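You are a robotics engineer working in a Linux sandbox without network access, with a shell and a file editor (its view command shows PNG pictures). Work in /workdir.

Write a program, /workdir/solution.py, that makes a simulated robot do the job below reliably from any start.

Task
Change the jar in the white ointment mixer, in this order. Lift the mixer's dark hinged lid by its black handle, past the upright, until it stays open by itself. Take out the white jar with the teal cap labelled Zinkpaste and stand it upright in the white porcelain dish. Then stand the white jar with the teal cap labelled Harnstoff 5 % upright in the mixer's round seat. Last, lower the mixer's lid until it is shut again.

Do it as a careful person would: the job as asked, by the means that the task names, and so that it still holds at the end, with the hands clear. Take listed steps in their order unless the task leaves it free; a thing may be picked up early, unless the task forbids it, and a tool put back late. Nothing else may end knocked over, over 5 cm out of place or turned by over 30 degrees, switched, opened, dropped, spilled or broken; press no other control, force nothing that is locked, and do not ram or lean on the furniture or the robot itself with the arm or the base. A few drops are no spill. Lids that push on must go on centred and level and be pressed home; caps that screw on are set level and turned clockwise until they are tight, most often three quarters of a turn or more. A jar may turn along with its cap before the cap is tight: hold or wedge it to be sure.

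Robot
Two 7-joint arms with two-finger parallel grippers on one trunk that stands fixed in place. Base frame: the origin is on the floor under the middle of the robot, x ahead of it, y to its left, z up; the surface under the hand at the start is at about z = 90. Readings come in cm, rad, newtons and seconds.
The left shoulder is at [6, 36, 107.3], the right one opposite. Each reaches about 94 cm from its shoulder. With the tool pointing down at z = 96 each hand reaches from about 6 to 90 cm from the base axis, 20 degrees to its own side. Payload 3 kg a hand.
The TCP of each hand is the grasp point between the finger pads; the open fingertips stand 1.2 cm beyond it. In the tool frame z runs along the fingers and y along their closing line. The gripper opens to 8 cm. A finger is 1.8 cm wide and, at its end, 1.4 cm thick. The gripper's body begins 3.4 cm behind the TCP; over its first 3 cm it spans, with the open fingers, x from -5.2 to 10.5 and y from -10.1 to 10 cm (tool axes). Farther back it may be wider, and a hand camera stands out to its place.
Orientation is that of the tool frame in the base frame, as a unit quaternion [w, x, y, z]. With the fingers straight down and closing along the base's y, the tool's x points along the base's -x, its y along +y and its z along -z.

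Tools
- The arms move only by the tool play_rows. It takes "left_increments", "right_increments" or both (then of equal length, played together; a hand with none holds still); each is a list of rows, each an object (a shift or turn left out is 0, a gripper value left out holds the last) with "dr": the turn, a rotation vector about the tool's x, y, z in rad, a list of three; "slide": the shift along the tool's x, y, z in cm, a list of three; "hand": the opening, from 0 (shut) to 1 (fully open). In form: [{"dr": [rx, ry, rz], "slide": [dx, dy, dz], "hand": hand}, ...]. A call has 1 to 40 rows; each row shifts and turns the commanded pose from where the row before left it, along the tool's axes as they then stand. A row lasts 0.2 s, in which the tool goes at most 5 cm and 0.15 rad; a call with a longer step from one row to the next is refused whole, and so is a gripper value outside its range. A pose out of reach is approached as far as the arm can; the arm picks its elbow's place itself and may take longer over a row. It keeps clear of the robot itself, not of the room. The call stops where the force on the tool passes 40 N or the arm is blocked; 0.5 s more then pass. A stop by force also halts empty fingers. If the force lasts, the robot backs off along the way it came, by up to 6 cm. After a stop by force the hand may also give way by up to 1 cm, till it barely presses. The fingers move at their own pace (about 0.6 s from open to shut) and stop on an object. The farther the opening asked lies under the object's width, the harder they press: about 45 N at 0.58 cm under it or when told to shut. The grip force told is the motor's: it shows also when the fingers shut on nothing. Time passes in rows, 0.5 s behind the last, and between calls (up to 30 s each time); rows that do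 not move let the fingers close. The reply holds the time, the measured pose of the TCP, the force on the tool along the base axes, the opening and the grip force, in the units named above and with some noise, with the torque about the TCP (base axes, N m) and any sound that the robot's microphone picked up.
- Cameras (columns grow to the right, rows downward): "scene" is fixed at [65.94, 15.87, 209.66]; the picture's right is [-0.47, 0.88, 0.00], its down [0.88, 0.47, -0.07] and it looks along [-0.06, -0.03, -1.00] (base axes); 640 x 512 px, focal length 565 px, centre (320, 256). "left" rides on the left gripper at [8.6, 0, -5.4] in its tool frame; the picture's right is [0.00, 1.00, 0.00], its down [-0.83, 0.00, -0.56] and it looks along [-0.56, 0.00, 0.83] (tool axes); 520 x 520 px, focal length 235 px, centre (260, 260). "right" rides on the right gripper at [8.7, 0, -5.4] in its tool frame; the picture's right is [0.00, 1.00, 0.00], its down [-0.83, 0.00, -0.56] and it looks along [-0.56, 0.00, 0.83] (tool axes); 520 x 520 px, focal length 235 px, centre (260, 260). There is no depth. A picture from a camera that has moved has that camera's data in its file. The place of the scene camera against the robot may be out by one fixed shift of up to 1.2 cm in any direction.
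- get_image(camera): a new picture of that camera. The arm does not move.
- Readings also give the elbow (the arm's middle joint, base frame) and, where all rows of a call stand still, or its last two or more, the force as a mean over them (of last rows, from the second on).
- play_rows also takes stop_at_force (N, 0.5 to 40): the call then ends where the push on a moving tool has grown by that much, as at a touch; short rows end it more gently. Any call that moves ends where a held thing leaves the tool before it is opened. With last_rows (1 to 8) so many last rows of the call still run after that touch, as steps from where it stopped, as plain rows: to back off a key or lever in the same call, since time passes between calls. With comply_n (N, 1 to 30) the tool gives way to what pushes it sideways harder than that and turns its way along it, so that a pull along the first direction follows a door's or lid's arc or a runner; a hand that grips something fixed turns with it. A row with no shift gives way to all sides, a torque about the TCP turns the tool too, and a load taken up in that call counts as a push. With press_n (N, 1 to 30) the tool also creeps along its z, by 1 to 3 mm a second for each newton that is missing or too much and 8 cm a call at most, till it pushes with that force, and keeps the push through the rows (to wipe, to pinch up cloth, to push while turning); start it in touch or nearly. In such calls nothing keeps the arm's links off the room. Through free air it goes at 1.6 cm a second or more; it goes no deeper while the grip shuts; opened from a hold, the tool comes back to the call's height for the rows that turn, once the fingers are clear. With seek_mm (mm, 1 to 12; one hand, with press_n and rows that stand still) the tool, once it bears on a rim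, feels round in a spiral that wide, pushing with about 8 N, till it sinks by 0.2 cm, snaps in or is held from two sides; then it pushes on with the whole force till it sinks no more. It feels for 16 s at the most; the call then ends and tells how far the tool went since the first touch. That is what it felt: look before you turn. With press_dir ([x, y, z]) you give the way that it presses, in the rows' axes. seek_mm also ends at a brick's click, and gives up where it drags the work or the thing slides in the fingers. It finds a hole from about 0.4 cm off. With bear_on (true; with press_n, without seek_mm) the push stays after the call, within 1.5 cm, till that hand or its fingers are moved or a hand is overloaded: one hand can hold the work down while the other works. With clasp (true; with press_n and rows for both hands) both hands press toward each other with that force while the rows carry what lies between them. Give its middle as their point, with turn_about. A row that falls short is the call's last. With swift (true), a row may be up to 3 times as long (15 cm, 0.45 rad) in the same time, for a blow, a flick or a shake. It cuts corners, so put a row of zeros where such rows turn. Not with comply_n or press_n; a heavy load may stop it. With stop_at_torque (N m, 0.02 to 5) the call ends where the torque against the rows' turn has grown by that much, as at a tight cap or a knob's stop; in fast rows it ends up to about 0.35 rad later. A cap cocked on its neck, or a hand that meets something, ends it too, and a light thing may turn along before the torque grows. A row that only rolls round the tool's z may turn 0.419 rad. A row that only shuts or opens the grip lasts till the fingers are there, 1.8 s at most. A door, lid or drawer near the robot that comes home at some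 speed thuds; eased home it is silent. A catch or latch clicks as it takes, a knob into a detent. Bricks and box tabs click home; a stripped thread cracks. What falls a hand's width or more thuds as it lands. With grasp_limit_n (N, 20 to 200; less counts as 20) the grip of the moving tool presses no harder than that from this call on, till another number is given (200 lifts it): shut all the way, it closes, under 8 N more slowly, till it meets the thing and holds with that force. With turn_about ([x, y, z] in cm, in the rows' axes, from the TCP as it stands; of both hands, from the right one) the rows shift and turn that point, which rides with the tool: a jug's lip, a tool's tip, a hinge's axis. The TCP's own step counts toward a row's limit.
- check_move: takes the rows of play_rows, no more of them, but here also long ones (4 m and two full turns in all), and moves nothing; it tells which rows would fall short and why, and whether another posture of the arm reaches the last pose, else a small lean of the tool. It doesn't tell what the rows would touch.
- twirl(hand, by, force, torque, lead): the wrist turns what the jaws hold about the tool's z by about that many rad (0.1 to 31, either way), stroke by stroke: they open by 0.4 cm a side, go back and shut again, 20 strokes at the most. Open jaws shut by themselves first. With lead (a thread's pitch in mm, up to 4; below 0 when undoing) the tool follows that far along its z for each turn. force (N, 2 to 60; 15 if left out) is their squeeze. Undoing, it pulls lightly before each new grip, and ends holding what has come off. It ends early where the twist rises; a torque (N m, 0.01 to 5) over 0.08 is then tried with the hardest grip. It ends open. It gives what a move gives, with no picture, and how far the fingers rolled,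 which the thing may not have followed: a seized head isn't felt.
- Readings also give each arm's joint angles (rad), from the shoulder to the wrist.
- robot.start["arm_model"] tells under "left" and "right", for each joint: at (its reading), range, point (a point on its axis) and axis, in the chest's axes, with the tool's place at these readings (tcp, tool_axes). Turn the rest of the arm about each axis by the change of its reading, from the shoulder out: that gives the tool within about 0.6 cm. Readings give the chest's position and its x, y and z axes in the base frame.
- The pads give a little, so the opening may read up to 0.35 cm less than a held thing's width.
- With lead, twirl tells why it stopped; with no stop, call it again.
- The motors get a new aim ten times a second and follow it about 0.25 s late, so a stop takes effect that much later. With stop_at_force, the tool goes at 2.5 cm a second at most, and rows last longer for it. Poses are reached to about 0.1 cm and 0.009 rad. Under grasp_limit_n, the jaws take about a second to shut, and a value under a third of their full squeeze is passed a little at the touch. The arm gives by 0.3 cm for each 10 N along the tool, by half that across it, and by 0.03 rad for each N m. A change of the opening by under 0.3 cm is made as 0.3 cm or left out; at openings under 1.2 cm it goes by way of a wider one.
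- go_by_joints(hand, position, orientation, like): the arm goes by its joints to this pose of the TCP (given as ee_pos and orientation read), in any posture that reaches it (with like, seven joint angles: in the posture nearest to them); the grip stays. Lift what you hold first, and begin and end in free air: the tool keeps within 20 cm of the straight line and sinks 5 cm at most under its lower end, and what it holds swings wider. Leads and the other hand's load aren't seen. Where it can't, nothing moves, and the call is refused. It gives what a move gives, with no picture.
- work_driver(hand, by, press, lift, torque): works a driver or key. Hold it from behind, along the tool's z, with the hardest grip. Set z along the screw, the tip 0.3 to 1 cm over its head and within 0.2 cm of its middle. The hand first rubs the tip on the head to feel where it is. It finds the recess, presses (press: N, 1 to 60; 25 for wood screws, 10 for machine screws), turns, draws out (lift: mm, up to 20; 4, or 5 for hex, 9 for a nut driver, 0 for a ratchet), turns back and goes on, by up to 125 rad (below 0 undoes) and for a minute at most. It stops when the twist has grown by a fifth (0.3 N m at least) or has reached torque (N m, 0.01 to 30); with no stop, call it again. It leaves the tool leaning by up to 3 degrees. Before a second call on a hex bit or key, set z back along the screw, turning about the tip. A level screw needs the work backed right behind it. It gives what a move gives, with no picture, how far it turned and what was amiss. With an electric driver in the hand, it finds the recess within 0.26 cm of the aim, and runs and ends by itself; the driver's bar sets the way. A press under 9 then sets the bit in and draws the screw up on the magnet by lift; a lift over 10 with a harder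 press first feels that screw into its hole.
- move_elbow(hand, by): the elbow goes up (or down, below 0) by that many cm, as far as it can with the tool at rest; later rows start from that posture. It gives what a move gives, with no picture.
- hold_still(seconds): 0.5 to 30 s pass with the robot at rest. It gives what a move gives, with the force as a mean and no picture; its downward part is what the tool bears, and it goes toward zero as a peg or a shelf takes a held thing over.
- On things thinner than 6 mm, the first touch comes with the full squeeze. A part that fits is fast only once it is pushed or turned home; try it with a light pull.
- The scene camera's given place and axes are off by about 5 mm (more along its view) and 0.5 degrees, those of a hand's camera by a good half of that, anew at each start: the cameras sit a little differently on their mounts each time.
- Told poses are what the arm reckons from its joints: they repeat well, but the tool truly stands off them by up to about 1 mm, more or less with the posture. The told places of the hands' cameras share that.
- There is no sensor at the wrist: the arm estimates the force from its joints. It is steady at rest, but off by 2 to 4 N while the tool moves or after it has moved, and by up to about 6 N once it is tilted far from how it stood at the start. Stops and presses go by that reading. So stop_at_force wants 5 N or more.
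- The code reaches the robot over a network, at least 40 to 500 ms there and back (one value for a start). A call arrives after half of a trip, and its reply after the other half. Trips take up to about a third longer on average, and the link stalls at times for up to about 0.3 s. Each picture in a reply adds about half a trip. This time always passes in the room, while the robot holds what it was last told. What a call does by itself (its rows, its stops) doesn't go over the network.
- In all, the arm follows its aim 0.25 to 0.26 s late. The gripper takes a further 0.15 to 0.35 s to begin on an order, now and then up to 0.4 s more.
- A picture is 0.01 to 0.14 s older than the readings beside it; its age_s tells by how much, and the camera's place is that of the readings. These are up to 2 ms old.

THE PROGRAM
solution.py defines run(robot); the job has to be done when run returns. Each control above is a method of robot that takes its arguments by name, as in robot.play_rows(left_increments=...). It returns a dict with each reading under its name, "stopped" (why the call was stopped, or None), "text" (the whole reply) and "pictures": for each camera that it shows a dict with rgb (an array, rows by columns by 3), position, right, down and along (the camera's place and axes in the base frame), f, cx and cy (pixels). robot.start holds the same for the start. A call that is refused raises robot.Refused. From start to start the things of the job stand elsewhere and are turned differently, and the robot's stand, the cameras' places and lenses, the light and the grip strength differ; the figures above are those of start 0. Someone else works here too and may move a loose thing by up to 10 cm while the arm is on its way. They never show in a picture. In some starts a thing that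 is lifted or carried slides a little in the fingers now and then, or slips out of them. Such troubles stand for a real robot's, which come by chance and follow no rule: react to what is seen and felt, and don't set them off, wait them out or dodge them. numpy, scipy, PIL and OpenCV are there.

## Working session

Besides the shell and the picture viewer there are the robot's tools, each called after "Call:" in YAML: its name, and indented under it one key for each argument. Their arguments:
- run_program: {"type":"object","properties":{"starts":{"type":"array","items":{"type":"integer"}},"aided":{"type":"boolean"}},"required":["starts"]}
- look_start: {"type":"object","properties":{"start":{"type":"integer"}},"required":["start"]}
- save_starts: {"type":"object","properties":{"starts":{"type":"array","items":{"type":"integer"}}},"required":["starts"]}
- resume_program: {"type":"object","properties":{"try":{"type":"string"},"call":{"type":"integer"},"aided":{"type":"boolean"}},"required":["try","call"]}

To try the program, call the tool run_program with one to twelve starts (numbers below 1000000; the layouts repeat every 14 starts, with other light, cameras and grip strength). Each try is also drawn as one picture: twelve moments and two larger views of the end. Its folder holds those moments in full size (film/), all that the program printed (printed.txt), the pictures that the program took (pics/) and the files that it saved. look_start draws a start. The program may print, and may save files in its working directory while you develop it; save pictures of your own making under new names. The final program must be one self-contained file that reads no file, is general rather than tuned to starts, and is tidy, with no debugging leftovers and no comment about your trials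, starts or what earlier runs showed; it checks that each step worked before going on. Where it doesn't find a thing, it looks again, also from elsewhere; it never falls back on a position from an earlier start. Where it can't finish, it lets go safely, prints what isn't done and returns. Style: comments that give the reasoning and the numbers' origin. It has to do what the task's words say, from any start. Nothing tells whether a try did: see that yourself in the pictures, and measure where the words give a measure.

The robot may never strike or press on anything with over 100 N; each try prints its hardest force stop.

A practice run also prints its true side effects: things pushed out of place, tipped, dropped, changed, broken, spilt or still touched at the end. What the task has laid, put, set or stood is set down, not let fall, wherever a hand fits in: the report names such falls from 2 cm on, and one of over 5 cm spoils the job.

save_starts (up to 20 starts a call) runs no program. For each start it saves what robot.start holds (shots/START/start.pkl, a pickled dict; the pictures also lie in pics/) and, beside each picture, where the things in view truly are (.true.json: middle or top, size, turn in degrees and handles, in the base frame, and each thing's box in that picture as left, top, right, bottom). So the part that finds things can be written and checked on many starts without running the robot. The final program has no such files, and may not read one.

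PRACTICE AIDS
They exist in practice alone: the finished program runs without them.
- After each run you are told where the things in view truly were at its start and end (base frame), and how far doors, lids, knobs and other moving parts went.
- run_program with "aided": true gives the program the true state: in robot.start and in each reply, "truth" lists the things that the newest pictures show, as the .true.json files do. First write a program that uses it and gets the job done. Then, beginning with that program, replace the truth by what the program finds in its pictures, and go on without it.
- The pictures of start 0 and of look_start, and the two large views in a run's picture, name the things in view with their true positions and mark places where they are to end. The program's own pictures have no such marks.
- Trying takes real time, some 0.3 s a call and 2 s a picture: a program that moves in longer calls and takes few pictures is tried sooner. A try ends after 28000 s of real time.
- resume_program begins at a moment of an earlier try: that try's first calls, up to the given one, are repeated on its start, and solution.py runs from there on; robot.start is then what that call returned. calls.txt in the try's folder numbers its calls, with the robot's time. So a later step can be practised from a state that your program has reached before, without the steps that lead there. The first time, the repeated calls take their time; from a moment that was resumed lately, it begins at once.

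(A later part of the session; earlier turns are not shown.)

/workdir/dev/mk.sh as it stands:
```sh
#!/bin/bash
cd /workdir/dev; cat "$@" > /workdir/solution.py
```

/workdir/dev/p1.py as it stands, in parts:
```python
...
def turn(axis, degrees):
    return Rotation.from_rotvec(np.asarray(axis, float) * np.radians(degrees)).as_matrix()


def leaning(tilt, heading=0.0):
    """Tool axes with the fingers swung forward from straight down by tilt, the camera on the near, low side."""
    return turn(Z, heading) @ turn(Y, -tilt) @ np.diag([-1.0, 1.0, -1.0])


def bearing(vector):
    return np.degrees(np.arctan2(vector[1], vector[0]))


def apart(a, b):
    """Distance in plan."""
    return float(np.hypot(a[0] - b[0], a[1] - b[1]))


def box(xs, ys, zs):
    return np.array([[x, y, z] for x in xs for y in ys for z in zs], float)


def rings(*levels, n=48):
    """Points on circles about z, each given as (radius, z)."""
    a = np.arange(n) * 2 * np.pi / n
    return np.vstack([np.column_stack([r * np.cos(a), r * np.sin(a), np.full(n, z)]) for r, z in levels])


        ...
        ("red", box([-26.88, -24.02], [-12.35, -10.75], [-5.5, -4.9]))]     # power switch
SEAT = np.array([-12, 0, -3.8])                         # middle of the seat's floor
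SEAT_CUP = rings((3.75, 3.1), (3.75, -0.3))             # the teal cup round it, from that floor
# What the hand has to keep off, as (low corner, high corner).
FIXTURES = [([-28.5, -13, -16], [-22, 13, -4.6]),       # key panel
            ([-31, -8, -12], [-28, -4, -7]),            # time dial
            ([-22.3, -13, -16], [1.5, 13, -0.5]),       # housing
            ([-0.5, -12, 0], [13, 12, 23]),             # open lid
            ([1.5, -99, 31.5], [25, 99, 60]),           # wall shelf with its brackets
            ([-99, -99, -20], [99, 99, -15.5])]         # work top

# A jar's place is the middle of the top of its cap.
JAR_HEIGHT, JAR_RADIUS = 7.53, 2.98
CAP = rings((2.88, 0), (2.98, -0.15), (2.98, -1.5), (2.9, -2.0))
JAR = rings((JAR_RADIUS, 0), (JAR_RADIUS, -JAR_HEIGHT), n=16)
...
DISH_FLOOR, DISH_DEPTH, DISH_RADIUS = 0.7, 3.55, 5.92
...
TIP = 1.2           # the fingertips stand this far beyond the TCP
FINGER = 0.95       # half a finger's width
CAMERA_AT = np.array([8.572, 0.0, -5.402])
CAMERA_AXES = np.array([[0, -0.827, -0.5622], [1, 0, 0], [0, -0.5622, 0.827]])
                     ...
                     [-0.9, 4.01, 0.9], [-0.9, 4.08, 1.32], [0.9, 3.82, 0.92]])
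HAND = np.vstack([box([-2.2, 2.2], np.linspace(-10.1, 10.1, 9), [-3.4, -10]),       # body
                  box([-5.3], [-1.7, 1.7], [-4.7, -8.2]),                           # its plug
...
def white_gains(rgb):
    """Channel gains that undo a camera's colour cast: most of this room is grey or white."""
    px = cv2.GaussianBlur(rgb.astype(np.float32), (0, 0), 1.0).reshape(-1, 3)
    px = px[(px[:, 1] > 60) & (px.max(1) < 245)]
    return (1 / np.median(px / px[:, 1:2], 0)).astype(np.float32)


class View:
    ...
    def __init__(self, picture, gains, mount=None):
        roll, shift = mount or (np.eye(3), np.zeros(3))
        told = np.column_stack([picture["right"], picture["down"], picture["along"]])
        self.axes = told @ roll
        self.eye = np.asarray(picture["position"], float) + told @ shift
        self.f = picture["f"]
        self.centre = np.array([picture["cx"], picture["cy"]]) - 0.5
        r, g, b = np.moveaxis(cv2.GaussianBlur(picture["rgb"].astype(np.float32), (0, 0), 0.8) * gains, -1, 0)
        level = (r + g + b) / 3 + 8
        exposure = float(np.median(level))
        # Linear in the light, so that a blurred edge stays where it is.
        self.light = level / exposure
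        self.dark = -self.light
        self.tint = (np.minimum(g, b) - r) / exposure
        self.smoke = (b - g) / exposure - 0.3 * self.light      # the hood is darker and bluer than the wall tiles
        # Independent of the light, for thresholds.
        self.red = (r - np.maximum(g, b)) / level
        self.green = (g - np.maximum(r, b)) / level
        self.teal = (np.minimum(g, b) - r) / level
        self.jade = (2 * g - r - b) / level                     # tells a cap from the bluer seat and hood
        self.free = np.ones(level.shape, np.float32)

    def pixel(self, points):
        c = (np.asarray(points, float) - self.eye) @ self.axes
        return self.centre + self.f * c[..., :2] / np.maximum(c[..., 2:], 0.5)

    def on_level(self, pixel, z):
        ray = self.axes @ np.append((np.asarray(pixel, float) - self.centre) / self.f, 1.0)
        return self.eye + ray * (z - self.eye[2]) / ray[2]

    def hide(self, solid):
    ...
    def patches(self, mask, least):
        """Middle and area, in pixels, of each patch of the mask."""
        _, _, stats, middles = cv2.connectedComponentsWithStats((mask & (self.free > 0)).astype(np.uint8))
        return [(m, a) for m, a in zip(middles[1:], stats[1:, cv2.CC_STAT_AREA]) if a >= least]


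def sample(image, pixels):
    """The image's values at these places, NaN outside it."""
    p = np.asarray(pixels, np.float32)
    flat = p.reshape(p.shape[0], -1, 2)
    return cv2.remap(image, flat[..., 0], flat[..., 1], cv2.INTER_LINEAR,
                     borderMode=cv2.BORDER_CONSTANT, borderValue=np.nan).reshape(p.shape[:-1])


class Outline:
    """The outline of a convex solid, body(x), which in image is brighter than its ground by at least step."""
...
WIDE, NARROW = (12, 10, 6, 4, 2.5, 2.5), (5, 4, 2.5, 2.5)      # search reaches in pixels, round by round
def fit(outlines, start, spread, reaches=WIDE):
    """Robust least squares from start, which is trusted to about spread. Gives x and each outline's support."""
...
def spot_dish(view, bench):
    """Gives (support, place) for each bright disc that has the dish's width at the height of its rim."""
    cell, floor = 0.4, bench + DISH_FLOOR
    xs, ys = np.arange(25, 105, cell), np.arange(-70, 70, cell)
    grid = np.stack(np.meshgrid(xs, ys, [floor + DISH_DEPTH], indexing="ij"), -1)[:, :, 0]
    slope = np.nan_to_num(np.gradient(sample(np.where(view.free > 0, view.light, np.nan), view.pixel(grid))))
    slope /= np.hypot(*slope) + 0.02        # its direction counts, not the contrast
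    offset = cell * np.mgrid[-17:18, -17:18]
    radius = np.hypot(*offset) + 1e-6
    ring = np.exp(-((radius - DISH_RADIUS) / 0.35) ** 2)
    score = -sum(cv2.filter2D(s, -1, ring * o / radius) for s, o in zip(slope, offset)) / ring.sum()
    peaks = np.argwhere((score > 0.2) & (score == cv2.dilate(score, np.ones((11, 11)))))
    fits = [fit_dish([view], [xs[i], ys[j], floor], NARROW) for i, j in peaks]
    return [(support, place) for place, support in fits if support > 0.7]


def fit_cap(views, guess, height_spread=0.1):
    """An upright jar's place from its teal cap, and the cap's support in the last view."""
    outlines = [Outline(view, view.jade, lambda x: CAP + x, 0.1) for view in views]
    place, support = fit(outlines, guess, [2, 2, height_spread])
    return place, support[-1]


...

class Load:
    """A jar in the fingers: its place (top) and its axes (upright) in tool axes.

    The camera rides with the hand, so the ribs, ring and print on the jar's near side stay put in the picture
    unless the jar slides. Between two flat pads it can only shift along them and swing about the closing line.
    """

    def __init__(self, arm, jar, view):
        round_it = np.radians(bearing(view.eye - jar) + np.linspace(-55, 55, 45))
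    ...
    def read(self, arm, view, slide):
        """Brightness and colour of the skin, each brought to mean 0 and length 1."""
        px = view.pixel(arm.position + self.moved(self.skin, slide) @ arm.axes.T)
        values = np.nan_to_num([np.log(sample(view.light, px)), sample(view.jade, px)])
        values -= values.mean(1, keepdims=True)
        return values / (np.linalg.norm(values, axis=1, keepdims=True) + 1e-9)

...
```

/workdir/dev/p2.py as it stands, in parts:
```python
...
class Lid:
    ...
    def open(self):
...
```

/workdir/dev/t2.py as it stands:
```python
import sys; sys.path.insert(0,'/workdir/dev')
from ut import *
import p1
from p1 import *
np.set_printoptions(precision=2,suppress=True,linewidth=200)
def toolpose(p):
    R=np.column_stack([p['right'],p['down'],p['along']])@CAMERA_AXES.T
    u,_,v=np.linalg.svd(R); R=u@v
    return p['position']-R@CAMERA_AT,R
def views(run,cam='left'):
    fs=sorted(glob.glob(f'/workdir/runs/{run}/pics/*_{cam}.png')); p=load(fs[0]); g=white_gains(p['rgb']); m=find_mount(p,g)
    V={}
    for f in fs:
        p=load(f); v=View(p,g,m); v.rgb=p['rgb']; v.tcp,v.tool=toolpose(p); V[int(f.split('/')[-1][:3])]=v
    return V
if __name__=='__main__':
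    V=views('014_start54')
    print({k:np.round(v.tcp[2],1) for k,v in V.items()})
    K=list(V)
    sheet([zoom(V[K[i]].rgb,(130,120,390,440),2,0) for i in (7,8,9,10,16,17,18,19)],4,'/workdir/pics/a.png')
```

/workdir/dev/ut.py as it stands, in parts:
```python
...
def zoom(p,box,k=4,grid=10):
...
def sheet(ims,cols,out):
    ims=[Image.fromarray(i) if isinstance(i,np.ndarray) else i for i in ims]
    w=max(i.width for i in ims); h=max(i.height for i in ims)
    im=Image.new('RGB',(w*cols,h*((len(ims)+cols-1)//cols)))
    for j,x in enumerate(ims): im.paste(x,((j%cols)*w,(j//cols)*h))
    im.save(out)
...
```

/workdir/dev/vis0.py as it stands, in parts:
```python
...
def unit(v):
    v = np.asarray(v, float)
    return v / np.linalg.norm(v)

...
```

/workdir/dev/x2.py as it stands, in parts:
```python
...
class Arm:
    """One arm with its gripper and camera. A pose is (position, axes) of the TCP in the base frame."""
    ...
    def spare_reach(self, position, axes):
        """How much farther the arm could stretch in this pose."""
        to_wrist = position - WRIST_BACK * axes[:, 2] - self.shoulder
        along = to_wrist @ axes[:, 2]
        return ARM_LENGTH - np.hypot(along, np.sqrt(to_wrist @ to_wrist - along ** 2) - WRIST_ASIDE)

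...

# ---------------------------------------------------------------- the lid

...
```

View /workdir/pics/a.png

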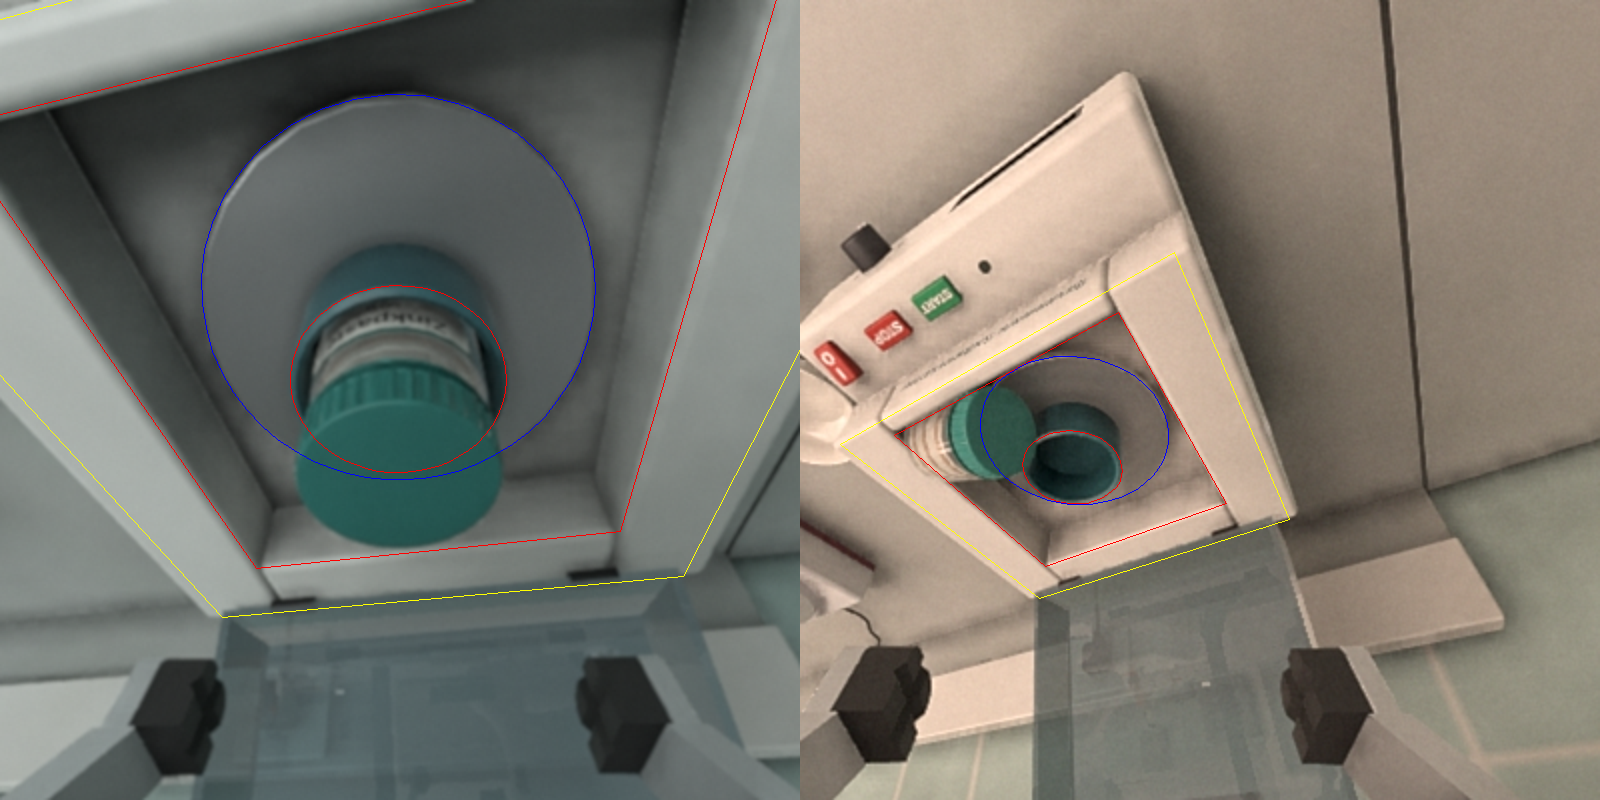

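```bash
cd /workdir/dev; python3 - <<'E'
from t2 import *
import glob,os
for d in sorted(glob.glob('/workdir/runs/01[58]_*')):
    run=os.path.basename(d); V=views(run); K=list(V)
    v=V[K[6]]
    if abs(v.tcp[2]-116.3)>1.5: print(run,'skip'); continue
    top=np.array([v.tcp[0],v.tcp[1],109.25]); g=white_gains(V[K[0]].rgb)
    im=cv2.GaussianBlur(v.rgb.astype(np.float32),(0,0),0.8)*g
    ang=np.radians(bearing(v.eye-top)+np.linspace(-50,50,21))
    def arc(r,z): return top+np.column_stack([r*np.cos(ang),r*np.sin(ang),np.full(21,z)])
    out=[]
    for nm,P in (('top',arc(1.5,0)),('side',arc(2.98,-0.8)),('cup',arc(3.75,-6))):
        px=v.pixel(P)[None]; r,gg,b=[sample(np.ascontiguousarray(im[...,i]),px)[0] for i in range(3)]
        out.append('%s j%.2f t%.2f h%.2f(%.2f)'%(nm,np.median(sample(v.jade,px)),np.median(sample(v.teal,px)),np.median((gg-b)/(gg-r)),np.std((gg-b)/(gg-r))))
    print(run,' | '.join(out))
E
```

```text
015_start58 top j0.62 t0.54 h0.07(0.01) | side j0.58 t0.51 h0.08(0.01) | cup j0.16 t0.24 h-0.27(0.07)
015_start59 top j0.62 t0.54 h0.07(0.01) | side j0.59 t0.51 h0.07(0.01) | cup j0.18 t0.24 h-0.25(0.05)
015_start60 top j0.64 t0.54 h0.09(0.02) | side j0.60 t0.51 h0.08(0.03) | cup j0.17 t0.23 h-0.26(0.11)
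015_start61 top j0.63 t0.54 h0.08(0.01) | side j0.59 t0.50 h0.08(0.01) | cup j0.19 t0.25 h-0.27(0.04)
015_start62 top j0.65 t0.55 h0.08(0.01) | side j0.61 t0.52 h0.08(0.01) | cup j0.19 t0.25 h-0.22(0.02)
015_start63 top j0.63 t0.52 h0.09(0.01) | side j0.58 t0.48 h0.10(0.02) | cup j0.19 t0.24 h-0.22(0.06)
015_start64 top j0.66 t0.57 h0.08(0.02) | side j0.63 t0.54 h0.09(0.03) | cup j0.22 t0.29 h-0.22(0.07)
015_start65 top j0.65 t0.54 h0.09(0.01) | side j0.60 t0.51 h0.08(0.01) | cup j0.19 t0.25 h-0.26(0.03)
015_start66 skip
015_start67 top j0.63 t0.55 h0.07(0.01) | side j0.60 t0.51 h0.08(0.01) | cup j0.19 t0.25 h-0.25(0.05)
018_start68 top j0.65 t0.55 h0.07(0.02) | side j0.63 t0.55 h0.08(0.01) | cup j0.20 t0.28 h-0.24(0.07)
018_start69 top j0.63 t0.55 h0.06(0.01) | side j0.60 t0.51 h0.08(0.01) | cup j0.19 t0.26 h-0.27(0.03)
018_start70 top j0.64 t0.56 h0.07(0.01) | side j0.63 t0.54 h0.07(0.02) | cup j0.22 t0.29 h-0.23(0.04)
018_start71 top j0.63 t0.55 h0.07(0.01) | side j0.59 t0.52 h0.08(0.01) | cup j0.18 t0.25 h-0.29(0.04)
018_start72 top j0.63 t0.55 h0.07(0.00) | side j0.61 t0.52 h0.07(0.01) | cup j0.18 t0.25 h-0.28(0.06)
018_start73 top j0.64 t0.55 h0.08(0.00) | side j0.62 t0.52 h0.08(0.01) | cup j0.21 t0.27 h-0.23(0.03)
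018_start74 top j0.64 t0.55 h0.08(0.01) | side j0.62 t0.53 h0.08(0.01) | cup j0.21 t0.27 h-0.24(0.02)
018_start75 top j0.62 t0.54 h0.08(0.01) | side j0.60 t0.51 h0.08(0.01) | cup j0.19 t0.25 h-0.24(0.03)
018_start76 top j0.64 t0.54 h0.08(0.01) | side j0.62 t0.52 h0.09(0.02) | cup j0.19 t0.26 h-0.24(0.06)
018_start77 top j0.63 t0.55 h0.07(0.01) | side j0.59 t0.51 h0.07(0.01) | cup j0.18 t0.24 h-0.30(0.08)
018_start78 top j0.64 t0.54 h0.09(0.02) | side j0.64 t0.52 h0.10(0.02) | cup j0.22 t0.29 h-0.21(0.07)
018_start79 top j0.63 t0.54 h0.07(0.01) | side j0.62 t0.52 h0.08(0.02) | cup j0.20 t0.26 h-0.23(0.04)
```

```bash
cd /workdir/dev; cp p1.py p1_v1.py; cp p2.py p2_v1.py; python3 - <<'E'
s=open('p1.py').read()

s=s.replace('''SEAT = np.array([-12, 0, -3.8])                         # middle of the seat's floor
SEAT_CUP = rings((3.75, 3.1), (3.75, -0.3))             # the teal cup round it, from that floor
# What the hand has to keep off, as (low corner, high corner).
FIXTURES = [([-28.5, -13, -16], [-22, 13, -4.6]),       # key panel
            ([-31, -8, -12], [-28, -4, -7]),            # time dial
            ([-22.3, -13, -16], [1.5, 13, -0.5]),       # housing
            ([-0.5, -12, 0], [13, 12, 23]),             # open lid
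            ([1.5, -99, 31.5], [25, 99, 60]),           # wall shelf with its brackets
            ([-99, -99, -20], [99, 99, -15.5])]         # work top

# A jar's place is the middle of the top of its cap.
JAR_HEIGHT, JAR_RADIUS = 7.53, 2.98
''','''SEAT, SEAT_DEPTH = np.array([-12, 0, -3.8]), 3.1        # the middle of the floor of the round cup, in a square well
RIM = -0.5                                              # the top of the housing round that well
# What the hand has to keep off, as (low corner, high corner).
FIXTURES = np.array([([-28.5, -13, -16], [-23, 13, -4.6]),      # key panel
                     ([-31, -8, -12], [-28, -4, -7]),           # time dial
                     ([-23, -13, -16], [1.5, 13, -4.1]),        # housing up to the turntable
                     ([-23.3, -13, -16], [-21, 13, RIM]),       # the well's four walls
                     ([-3, -13, -16], [1.5, 13, RIM]),
                     ([-23, -13, -16], [1.5, -9, RIM]),
                     ([-23, 9, -16], [1.5, 13, RIM]),
                     ([-0.5, -12, 0], [13, 12, 23]),            # open lid
                     ([1.5, -99, 31.5], [25, 99, 60]),          # wall shelf with its brackets
                     ([-99, -99, -30], [99, 99, -15.5])])       # work top

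# Jar axes: origin in the middle of the top of the cap, z up.
JAR_HEIGHT, JAR_RADIUS = 7.53, 2.98
''')

s=s.replace('''FINGER = 0.95       # half a finger's width
''','''PAD = 0.3           # and the middles of the pads this far
PALM = 3.4          # the gripper's body begins this far behind it
FINGER = 0.95       # half a finger's width
''')
s=s.replace('''HAND = np.vstack([box([-2.2, 2.2], np.linspace(-10.1, 10.1, 9), [-3.4, -10]),       # body''','''OPEN_FINGERS = box([-0.9, 0, 0.9], [-5.3, -4.65, -4, 4, 4.65, 5.3], [TIP, -0.5])
HAND = np.vstack([box([-2.2, 2.2], np.linspace(-10.1, 10.1, 9), [-PALM, -10]),      # body''')

s=s.replace('''        self.free = np.ones(level.shape, np.float32)
''','''        self.cap = (self.jade > 0.4) & (self.teal > 0.3)        # jade is 0.6 on a cap and 0.2 on the seat
        self.free = np.ones(level.shape, np.float32)
''')
s=s.replace('''    def on_level(self, pixel, z):
        ray = self.axes @ np.append((np.asarray(pixel, float) - self.centre) / self.f, 1.0)
        return self.eye + ray * (z - self.eye[2]) / ray[2]
''','''    def ray(self, pixel):
        return unit(self.axes @ np.append((np.asarray(pixel, float) - self.centre) / self.f, 1.0))

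    def on_level(self, pixel, z):
        ray = self.ray(pixel)
        return self.eye + ray * (z - self.eye[2]) / ray[2]

    def plan(self, xs, ys, z):
        """The brightness on a level grid, NaN where that is not in view."""
        grid = np.stack(np.meshgrid(xs, ys, [z], indexing="ij"), -1)[:, :, 0]
        return sample(np.where(self.free > 0, self.light, np.nan), self.pixel(grid))
''')
s=s.replace('''def bearing(vector):''','''def unit(vector):
    return vector / np.linalg.norm(vector, axis=-1, keepdims=True)


def bearing(vector):''')
s=s.replace('''    grid = np.stack(np.meshgrid(xs, ys, [floor + DISH_DEPTH], indexing="ij"), -1)[:, :, 0]
    slope = np.nan_to_num(np.gradient(sample(np.where(view.free > 0, view.light, np.nan), view.pixel(grid))))
''','''    slope = np.nan_to_num(np.gradient(view.plan(xs, ys, floor + DISH_DEPTH)))
''')

a=s.index('def fit_cap('); b=s.index('class Load:')
s=s[:a]+'''class Jar:
    """A jar's place, as x, y, z of the top of its cap and, unless it stands, its lean as a level rotation vector."""

    def __init__(self, place):
        self.place = np.append(place, [0.0, 0.0])[:5]
        self.top, self.lean = self.place[:3], np.hypot(*self.place[3:])
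        self.axes = Rotation.from_rotvec(np.radians([*self.place[3:], 0])).as_matrix()
        self.stands = self.lean < 1

    @staticmethod
    def on(floor):
        return Jar(floor + JAR_HEIGHT * Z)

    def at(self, points):
        return self.top + np.asarray(points, float) @ self.axes.T

    def grasp(self, slant, heading):
        """The hand's pose with the fingers at slant to the jar's axis.

        The deeper the hold, the farther the jar can slide without being lost. The cap has to stay 0.35 cm from the
        palm, and past 2.8 cm the open fingertips would meet the rim of the dish.
        """
        axes, s = self.axes @ leaning(slant, heading), np.radians(abs(slant))
        depth = min(2.8, (PALM + PAD - 0.35 - JAR_RADIUS * np.sin(s)) / np.cos(s))
        return self.at(-depth * Z) - PAD * axes[:, 2], axes

    def refined(self, views, height_spread=0.1, reaches=WIDE):
        """Fitted to the outline of the teal cap. Gives the jar and that outline's support in each view."""
        outlines = [Outline(view, view.jade, lambda x: Jar(x).at(CAP), 0.1) for view in views]
        spread = [2, 2, height_spread] if self.stands else [2, 2, 2, 20, 20]
        place, support = fit(outlines, self.place[:len(spread)], spread, reaches)
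        return Jar(place), support

    def likeness(self, view):
        """From 0 to 1, how well the view has the cap's colour on the cap and not on the body."""
        face = rings((1, 0), (2.2, 0), n=24)
        side = rings(*((JAR_RADIUS, -depth) for depth in (0.4, 1.1, 2.7, 4.2, 5.2, 6.2, 7.2)), n=24)
        points, normals = np.vstack([face, side]), np.vstack([face * 0 + Z, unit(side * [1, 1, 0])])
        px = view.pixel(self.at(points))
        facing = np.sum(unit(view.eye - self.at(points)) * (normals @ self.axes.T), axis=1)
        weight = np.maximum(facing, 0) * (sample(view.free, px) > 0.99) + 1e-6
        teal, cap = np.nan_to_num(sample(view.cap.astype(np.float32), px)), points[:, 2] > -2
        return np.average(teal[cap], weights=weight[cap]) * (1 - np.average(teal[~cap], weights=weight[~cap]))


def teal_patches(view, level):
    """The points on this level where the view shows a patch of a cap's colour and of about its size."""
    points = [(view.on_level(middle, level), area) for middle, area in view.patches(view.cap, 100)]
    return [point for point, area in points
            if 0.15 < area / np.pi * ((point - view.eye) @ view.axes[:, 2] / (JAR_RADIUS * view.f)) ** 2 < 3]


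def spot_jars(view, floor):
    """Gives (support, top) for each jar that stands on this height."""
    fits = [Jar(point + Z).refined([view]) for point in teal_patches(view, floor + JAR_HEIGHT - 1)]
    return [(support[0], jar.top) for jar, support in fits if support[0] > 0.7]


def make_out_jar(views, near):
    """The jar whose cap is near this point, however it lies, from views of it from several sides. None if none is."""
    across = []         # for each view that shows the cap: the projection across the line of sight, and the eye
    for view in views:
        points = [p for p in teal_patches(view, near[2]) if apart(p, near) < 7]
        if points:
            ray = unit(min(points, key=lambda p: apart(p, near)) - view.eye)
            across.append((np.eye(3) - np.outer(ray, ray), view.eye))
    if len(across) < 2:
        return None
    middle = np.linalg.solve(sum(a for a, _ in across), sum(a @ eye for a, eye in across))
    # The cap's outline is much the same from above and from below, so many leans are tried and the colours decide.
    leans = [lean * turn(Z, heading)[:2, 0] for lean in (15, 45, 75, 105) for heading in range(0, 360, 30)]
    guesses = [Jar([*(middle + 0.7 * Jar([0, 0, 0, *lean]).axes[:, 2]), *lean]) for lean in leans]
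    guesses.sort(key=lambda jar: -sum(jar.likeness(view) for view in views))
    fits = [jar.refined(views) for jar in guesses[:12]]
    score, jar = max(((np.mean(support * [jar.likeness(view) for view in views]), jar) for jar, support in fits),
                     key=lambda pair: pair[0])
    print('make_out',score,jar.place,jar.lean) #DEV
    if score < 0.3:
        return None
    return Jar(jar.top) if jar.lean < 6 else jar


'''+s[b:]
open('p1.py','w').write(s)
E
cat > t6.py <<'E'
from t2 import *
import time
def show(vs,jar):
    ims=[]
    for v in vs:
        c=v.pixel(jar.at([0,0,-3])).astype(int); r=int(7*v.f/np.linalg.norm(v.eye-jar.top)); k=max(1,round(200/r))
        b=(c[0]-r,c[1]-r,c[0]+r,c[1]+r); im=zoom(v.rgb,b,k,0); d=ImageDraw.Draw(im)
        for lv,col in (((2.98,-0.1),'red'),((2.9,-2),'yellow'),((2.9,-7.5),'blue')):
            q=(v.pixel(jar.at(rings(lv)))+0.5-b[:2])*k
            for p in q: d.ellipse([p[0]-1,p[1]-1,p[0]+1,p[1]+1],fill=col)
        ims.append(im.resize((400,400)))
    return ims
if __name__=='__main__':
    ims=[]
    for run,ks,near,mid,cap in (('015_start58',(37,42,44,47),(71,26,106),(71.4,25.8,106.4),(71.2,27.2,109.2)),('015_start63',(38,43,48,50),(66,21,106),(65.4,20.1,104.6),(65.4,23,105.9))):
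        V=views(run); vs=[V[k] for k in ks]; t=time.time()
        jar=make_out_jar(vs,np.array(near,float)); print(time.time()-t)
        up=unit(np.array(cap)-mid); print('true top',np.array(cap)+0.75*up,'up',up,'est',jar.top,jar.axes[:,2],np.degrees(np.arccos(up@jar.axes[:,2])))
        ims+=show(vs,jar)
    sheet(ims,4,'/workdir/pics/a.png')
E
python3 t6.py
```

```text
make_out 0.8985351094895503 [ 71.25  27.56 109.79 -26.84  -3.33] 27.047932147599504
0.2556750774383545
true top [ 71.15  27.53 109.87] up [-0.06  0.45  0.89] est [ 71.25  27.56 109.79] [-0.06  0.45  0.89] 0.5377491190240342
make_out 0.5705459648793649 [ 65.34  23.64 106.11 -66.12  -1.47] 66.13468505977112
0.2545051574707031
true top [ 65.4   23.68 106.21] up [0.   0.91 0.41] est [ 65.34  23.64 106.11] [-0.02  0.91  0.4 ] 1.1955523535837302
```

View /workdir/pics/a.png

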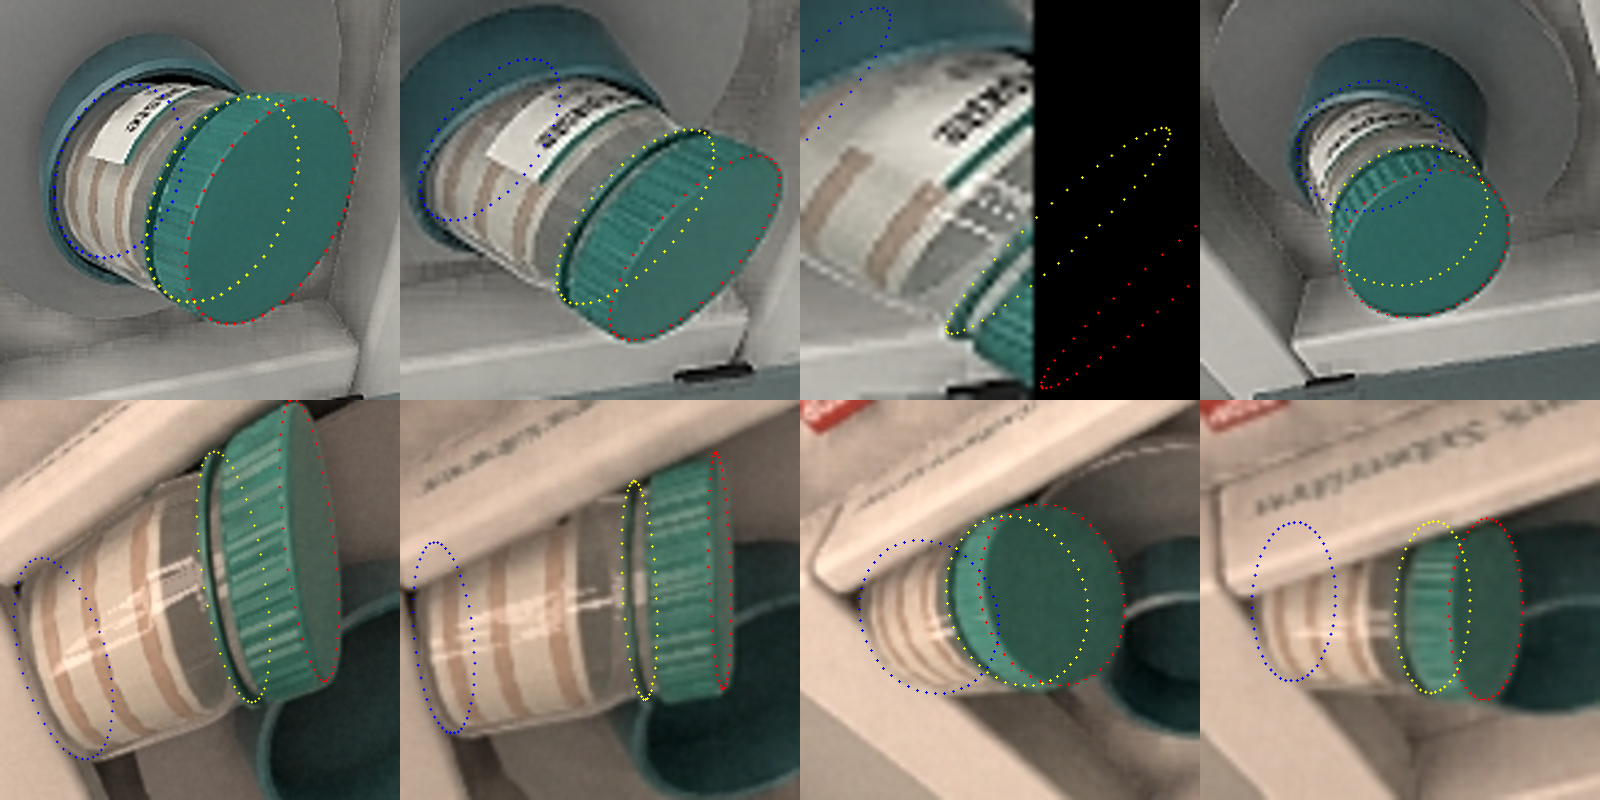

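```bash
cd /workdir/dev; cat > e8.py <<'E'

def run(robot):
    arm=Arm(robot,'left')
    def rows(way):
        P=[(arm.position,arm.axes)]+way
        return [{"slide":((q-p)@a).tolist(),"dr":Rotation.from_matrix(a.T@b).as_rotvec().tolist()} for (p,a),(q,b) in zip(P,P[1:])]
    first=True
    for pos in ([55,50,96],[48,6,93.5],[66,20,106],[70,-4,94]):
        pos=np.array(pos,float); line=bearing(pos-arm.shoulder)
        for tilt in (25,-35,-65):
            out=''
            for off in range(-220,141,20):
                a=leaning(tilt,line+off); up=pos*[1,1,0]+115*Z
                r=robot.check_move(left_increments=rows([(up,leaning(0,line+off/2)),(up,a),(pos,a)]))
                if first or (off==140 and tilt==25 and pos[0]==55): print({k:v for k,v in r.items() if k!='pictures'}); first=False
                t=r['text']; ok='short' not in t.split('\n')[0] if 0 else t
                out+=('r' if arm.spare_reach(pos,a)<0 else '')+('+' if len(t)<len0(t) else '-')+' '
                open('cm.txt','a').write(f'{pos} {tilt} {off} {arm.spare_reach(pos,a):.1f} {t!r}\n')
def len0(t): return 100
E
python3 - <<'E'
s=open('/workdir/dev/p2_v1.py').read()
open('/workdir/dev/x2.py','w').write(s[:s.index('# ---------------------------------------------------------------- the lid')])
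E
./mk.sh p1.py x2.py e8.py
```

```text
(no output)
```

Call:
run_program:
  starts: [0]

```text
start 0: the program ran to its end; ended at 45 s after 228 calls; force stops 0; side effects: none; picture: runs/019_start0/film.png
truly, at the start (base frame, cm): ointment mixer lid middle [72.3, 30.0, 109.6], turned to -0.0 degrees (shut 0.0, open 100.0); catch dish top [82.6, -4.1, 90.7], turned 18.0 degrees; mixing jar middle [48.0, 11.0, 93.6], turned -90.0 degrees; lid middle [48.0, 11.0, 96.8], turned -90.0 degrees
truly, at the end (base frame, cm): ointment mixer lid middle [72.3, 30.0, 109.6], turned to -0.0 degrees (shut 0.0, open 100.0); catch dish top [82.6, -4.1, 90.7], turned 18.0 degrees; mixing jar middle [48.0, 11.0, 93.6], turned -90.0 degrees; lid middle [48.0, 11.0, 96.8], turned -90.0 degrees
truly, parts that move: ointment mixer lid turns from 0 (shut) to 100 (open) degrees: -0 at the start, -0 to -0 on the way, -0 at the end
{'stopped': None, 'text': 'every row is in reach', 'every row is in reach': ''}
{'stopped': None, 'text': 'every row is in reach', 'every row is in reach': ''}
```

```bash
cd /workdir/runs/019_start0; grep -v "every row" cm.txt | sed -n '1p;12p;30p' | cut -c1-700; python3 - <<'E'
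import re,collections
D=collections.OrderedDict()
for l in open('cm.txt'):
    m=re.match(r"(\[.*?\]) (-?\d+) (-?\d+) (-?[\d.]+) (.*)",l)
    D.setdefault((m[1],m[2]),[]).append(('+' if 'every row' in m[5] else '-')+('r' if float(m[4])<0 else ' '))
print(' '*30+''.join('%-5d'%o for o in range(-220,141,20)))
for k,v in D.items(): print('%-30s'%(k[0]+' '+k[1])+''.join('%-5s'%x for x in v))
E
```

```text
[48.   6.  93.5] 25 -220 20.0 'left hand would fall short: row 2, 3 (row 2: the arm would meet the other arm; short by 0.0 cm and 0.681 rad; another posture of the arm reaches the last pose)'
[48.   6.  93.5] -35 -160 37.8 'left hand would fall short: row 2, 3 (row 2: the arm would meet the other arm; short by 0.0 cm and 1.344 rad; another posture of the arm reaches the last pose)'
[48.   6.  93.5] -65 0 4.3 'left hand would fall short: row 2, 3 (row 2: joint 1 at its end (1 is at the shoulder); short by 0.0 cm and 0.454 rad; another posture of the arm reaches the last pose)'
                              -220 -200 -180 -160 -140 -120 -100 -80  -60  -40  -20  0    20   40   60   80   100  120  140  
[55. 50. 96.] 25              +    +    +    +    +    +    +    +    +    +    +    +    +    +    +    +    +    +    +    
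[55. 50. 96.] -35             +    +    +    +    +    +    +    +    +    +    +    +    +    +    +    +    +    +    +    
[55. 50. 96.] -65             +    +    +    +    +    +    +    +    +    +    +    +    +    +    +    +    +    +    +    
[48.   6.  93.5] 25           -    -    +    +    +    +    +    +    +    +    +    +    -    -    -    -    -    -    -    
[48.   6.  93.5] -35          +    -    -    -    -    -    -    -    -    -    -    +    +    +    +    +    +    +    +    
[48.   6.  93.5] -65          +    -    -    -    -    -    -    -    -    -    -    -    -    +    +    +    +    +    +    
[ 66.  20. 106.] 25           +    +    +    +    +    +    +    +    +    +    +    +    +    +    +    +    +    +    +    
[ 66.  20. 106.] -35          +    +    +    +    +    +    +    +    +    +    +    -    +    +    +    +    +    +    +    
[ 66.  20. 106.] -65          +    +    +    +    +    +    +    +    +    -r   -r   -r   -r   -r   +    +    +    +    +    
[70. -4. 94.] 25              -r   -r   -r   -r   -r   -r   -    -    -    -    -    -    -    -    -    -    -    -r   -r   
[70. -4. 94.] -35             -    -    -    -    -    -    -    -    -r   -r   -r   -r   -r   -r   -r   -    -    -    -    
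[70. -4. 94.] -65             -    -    -    -    -    -    -    -r   -r   -r   -r   -r   -r   -r   -r   -r   -    -    -    
```

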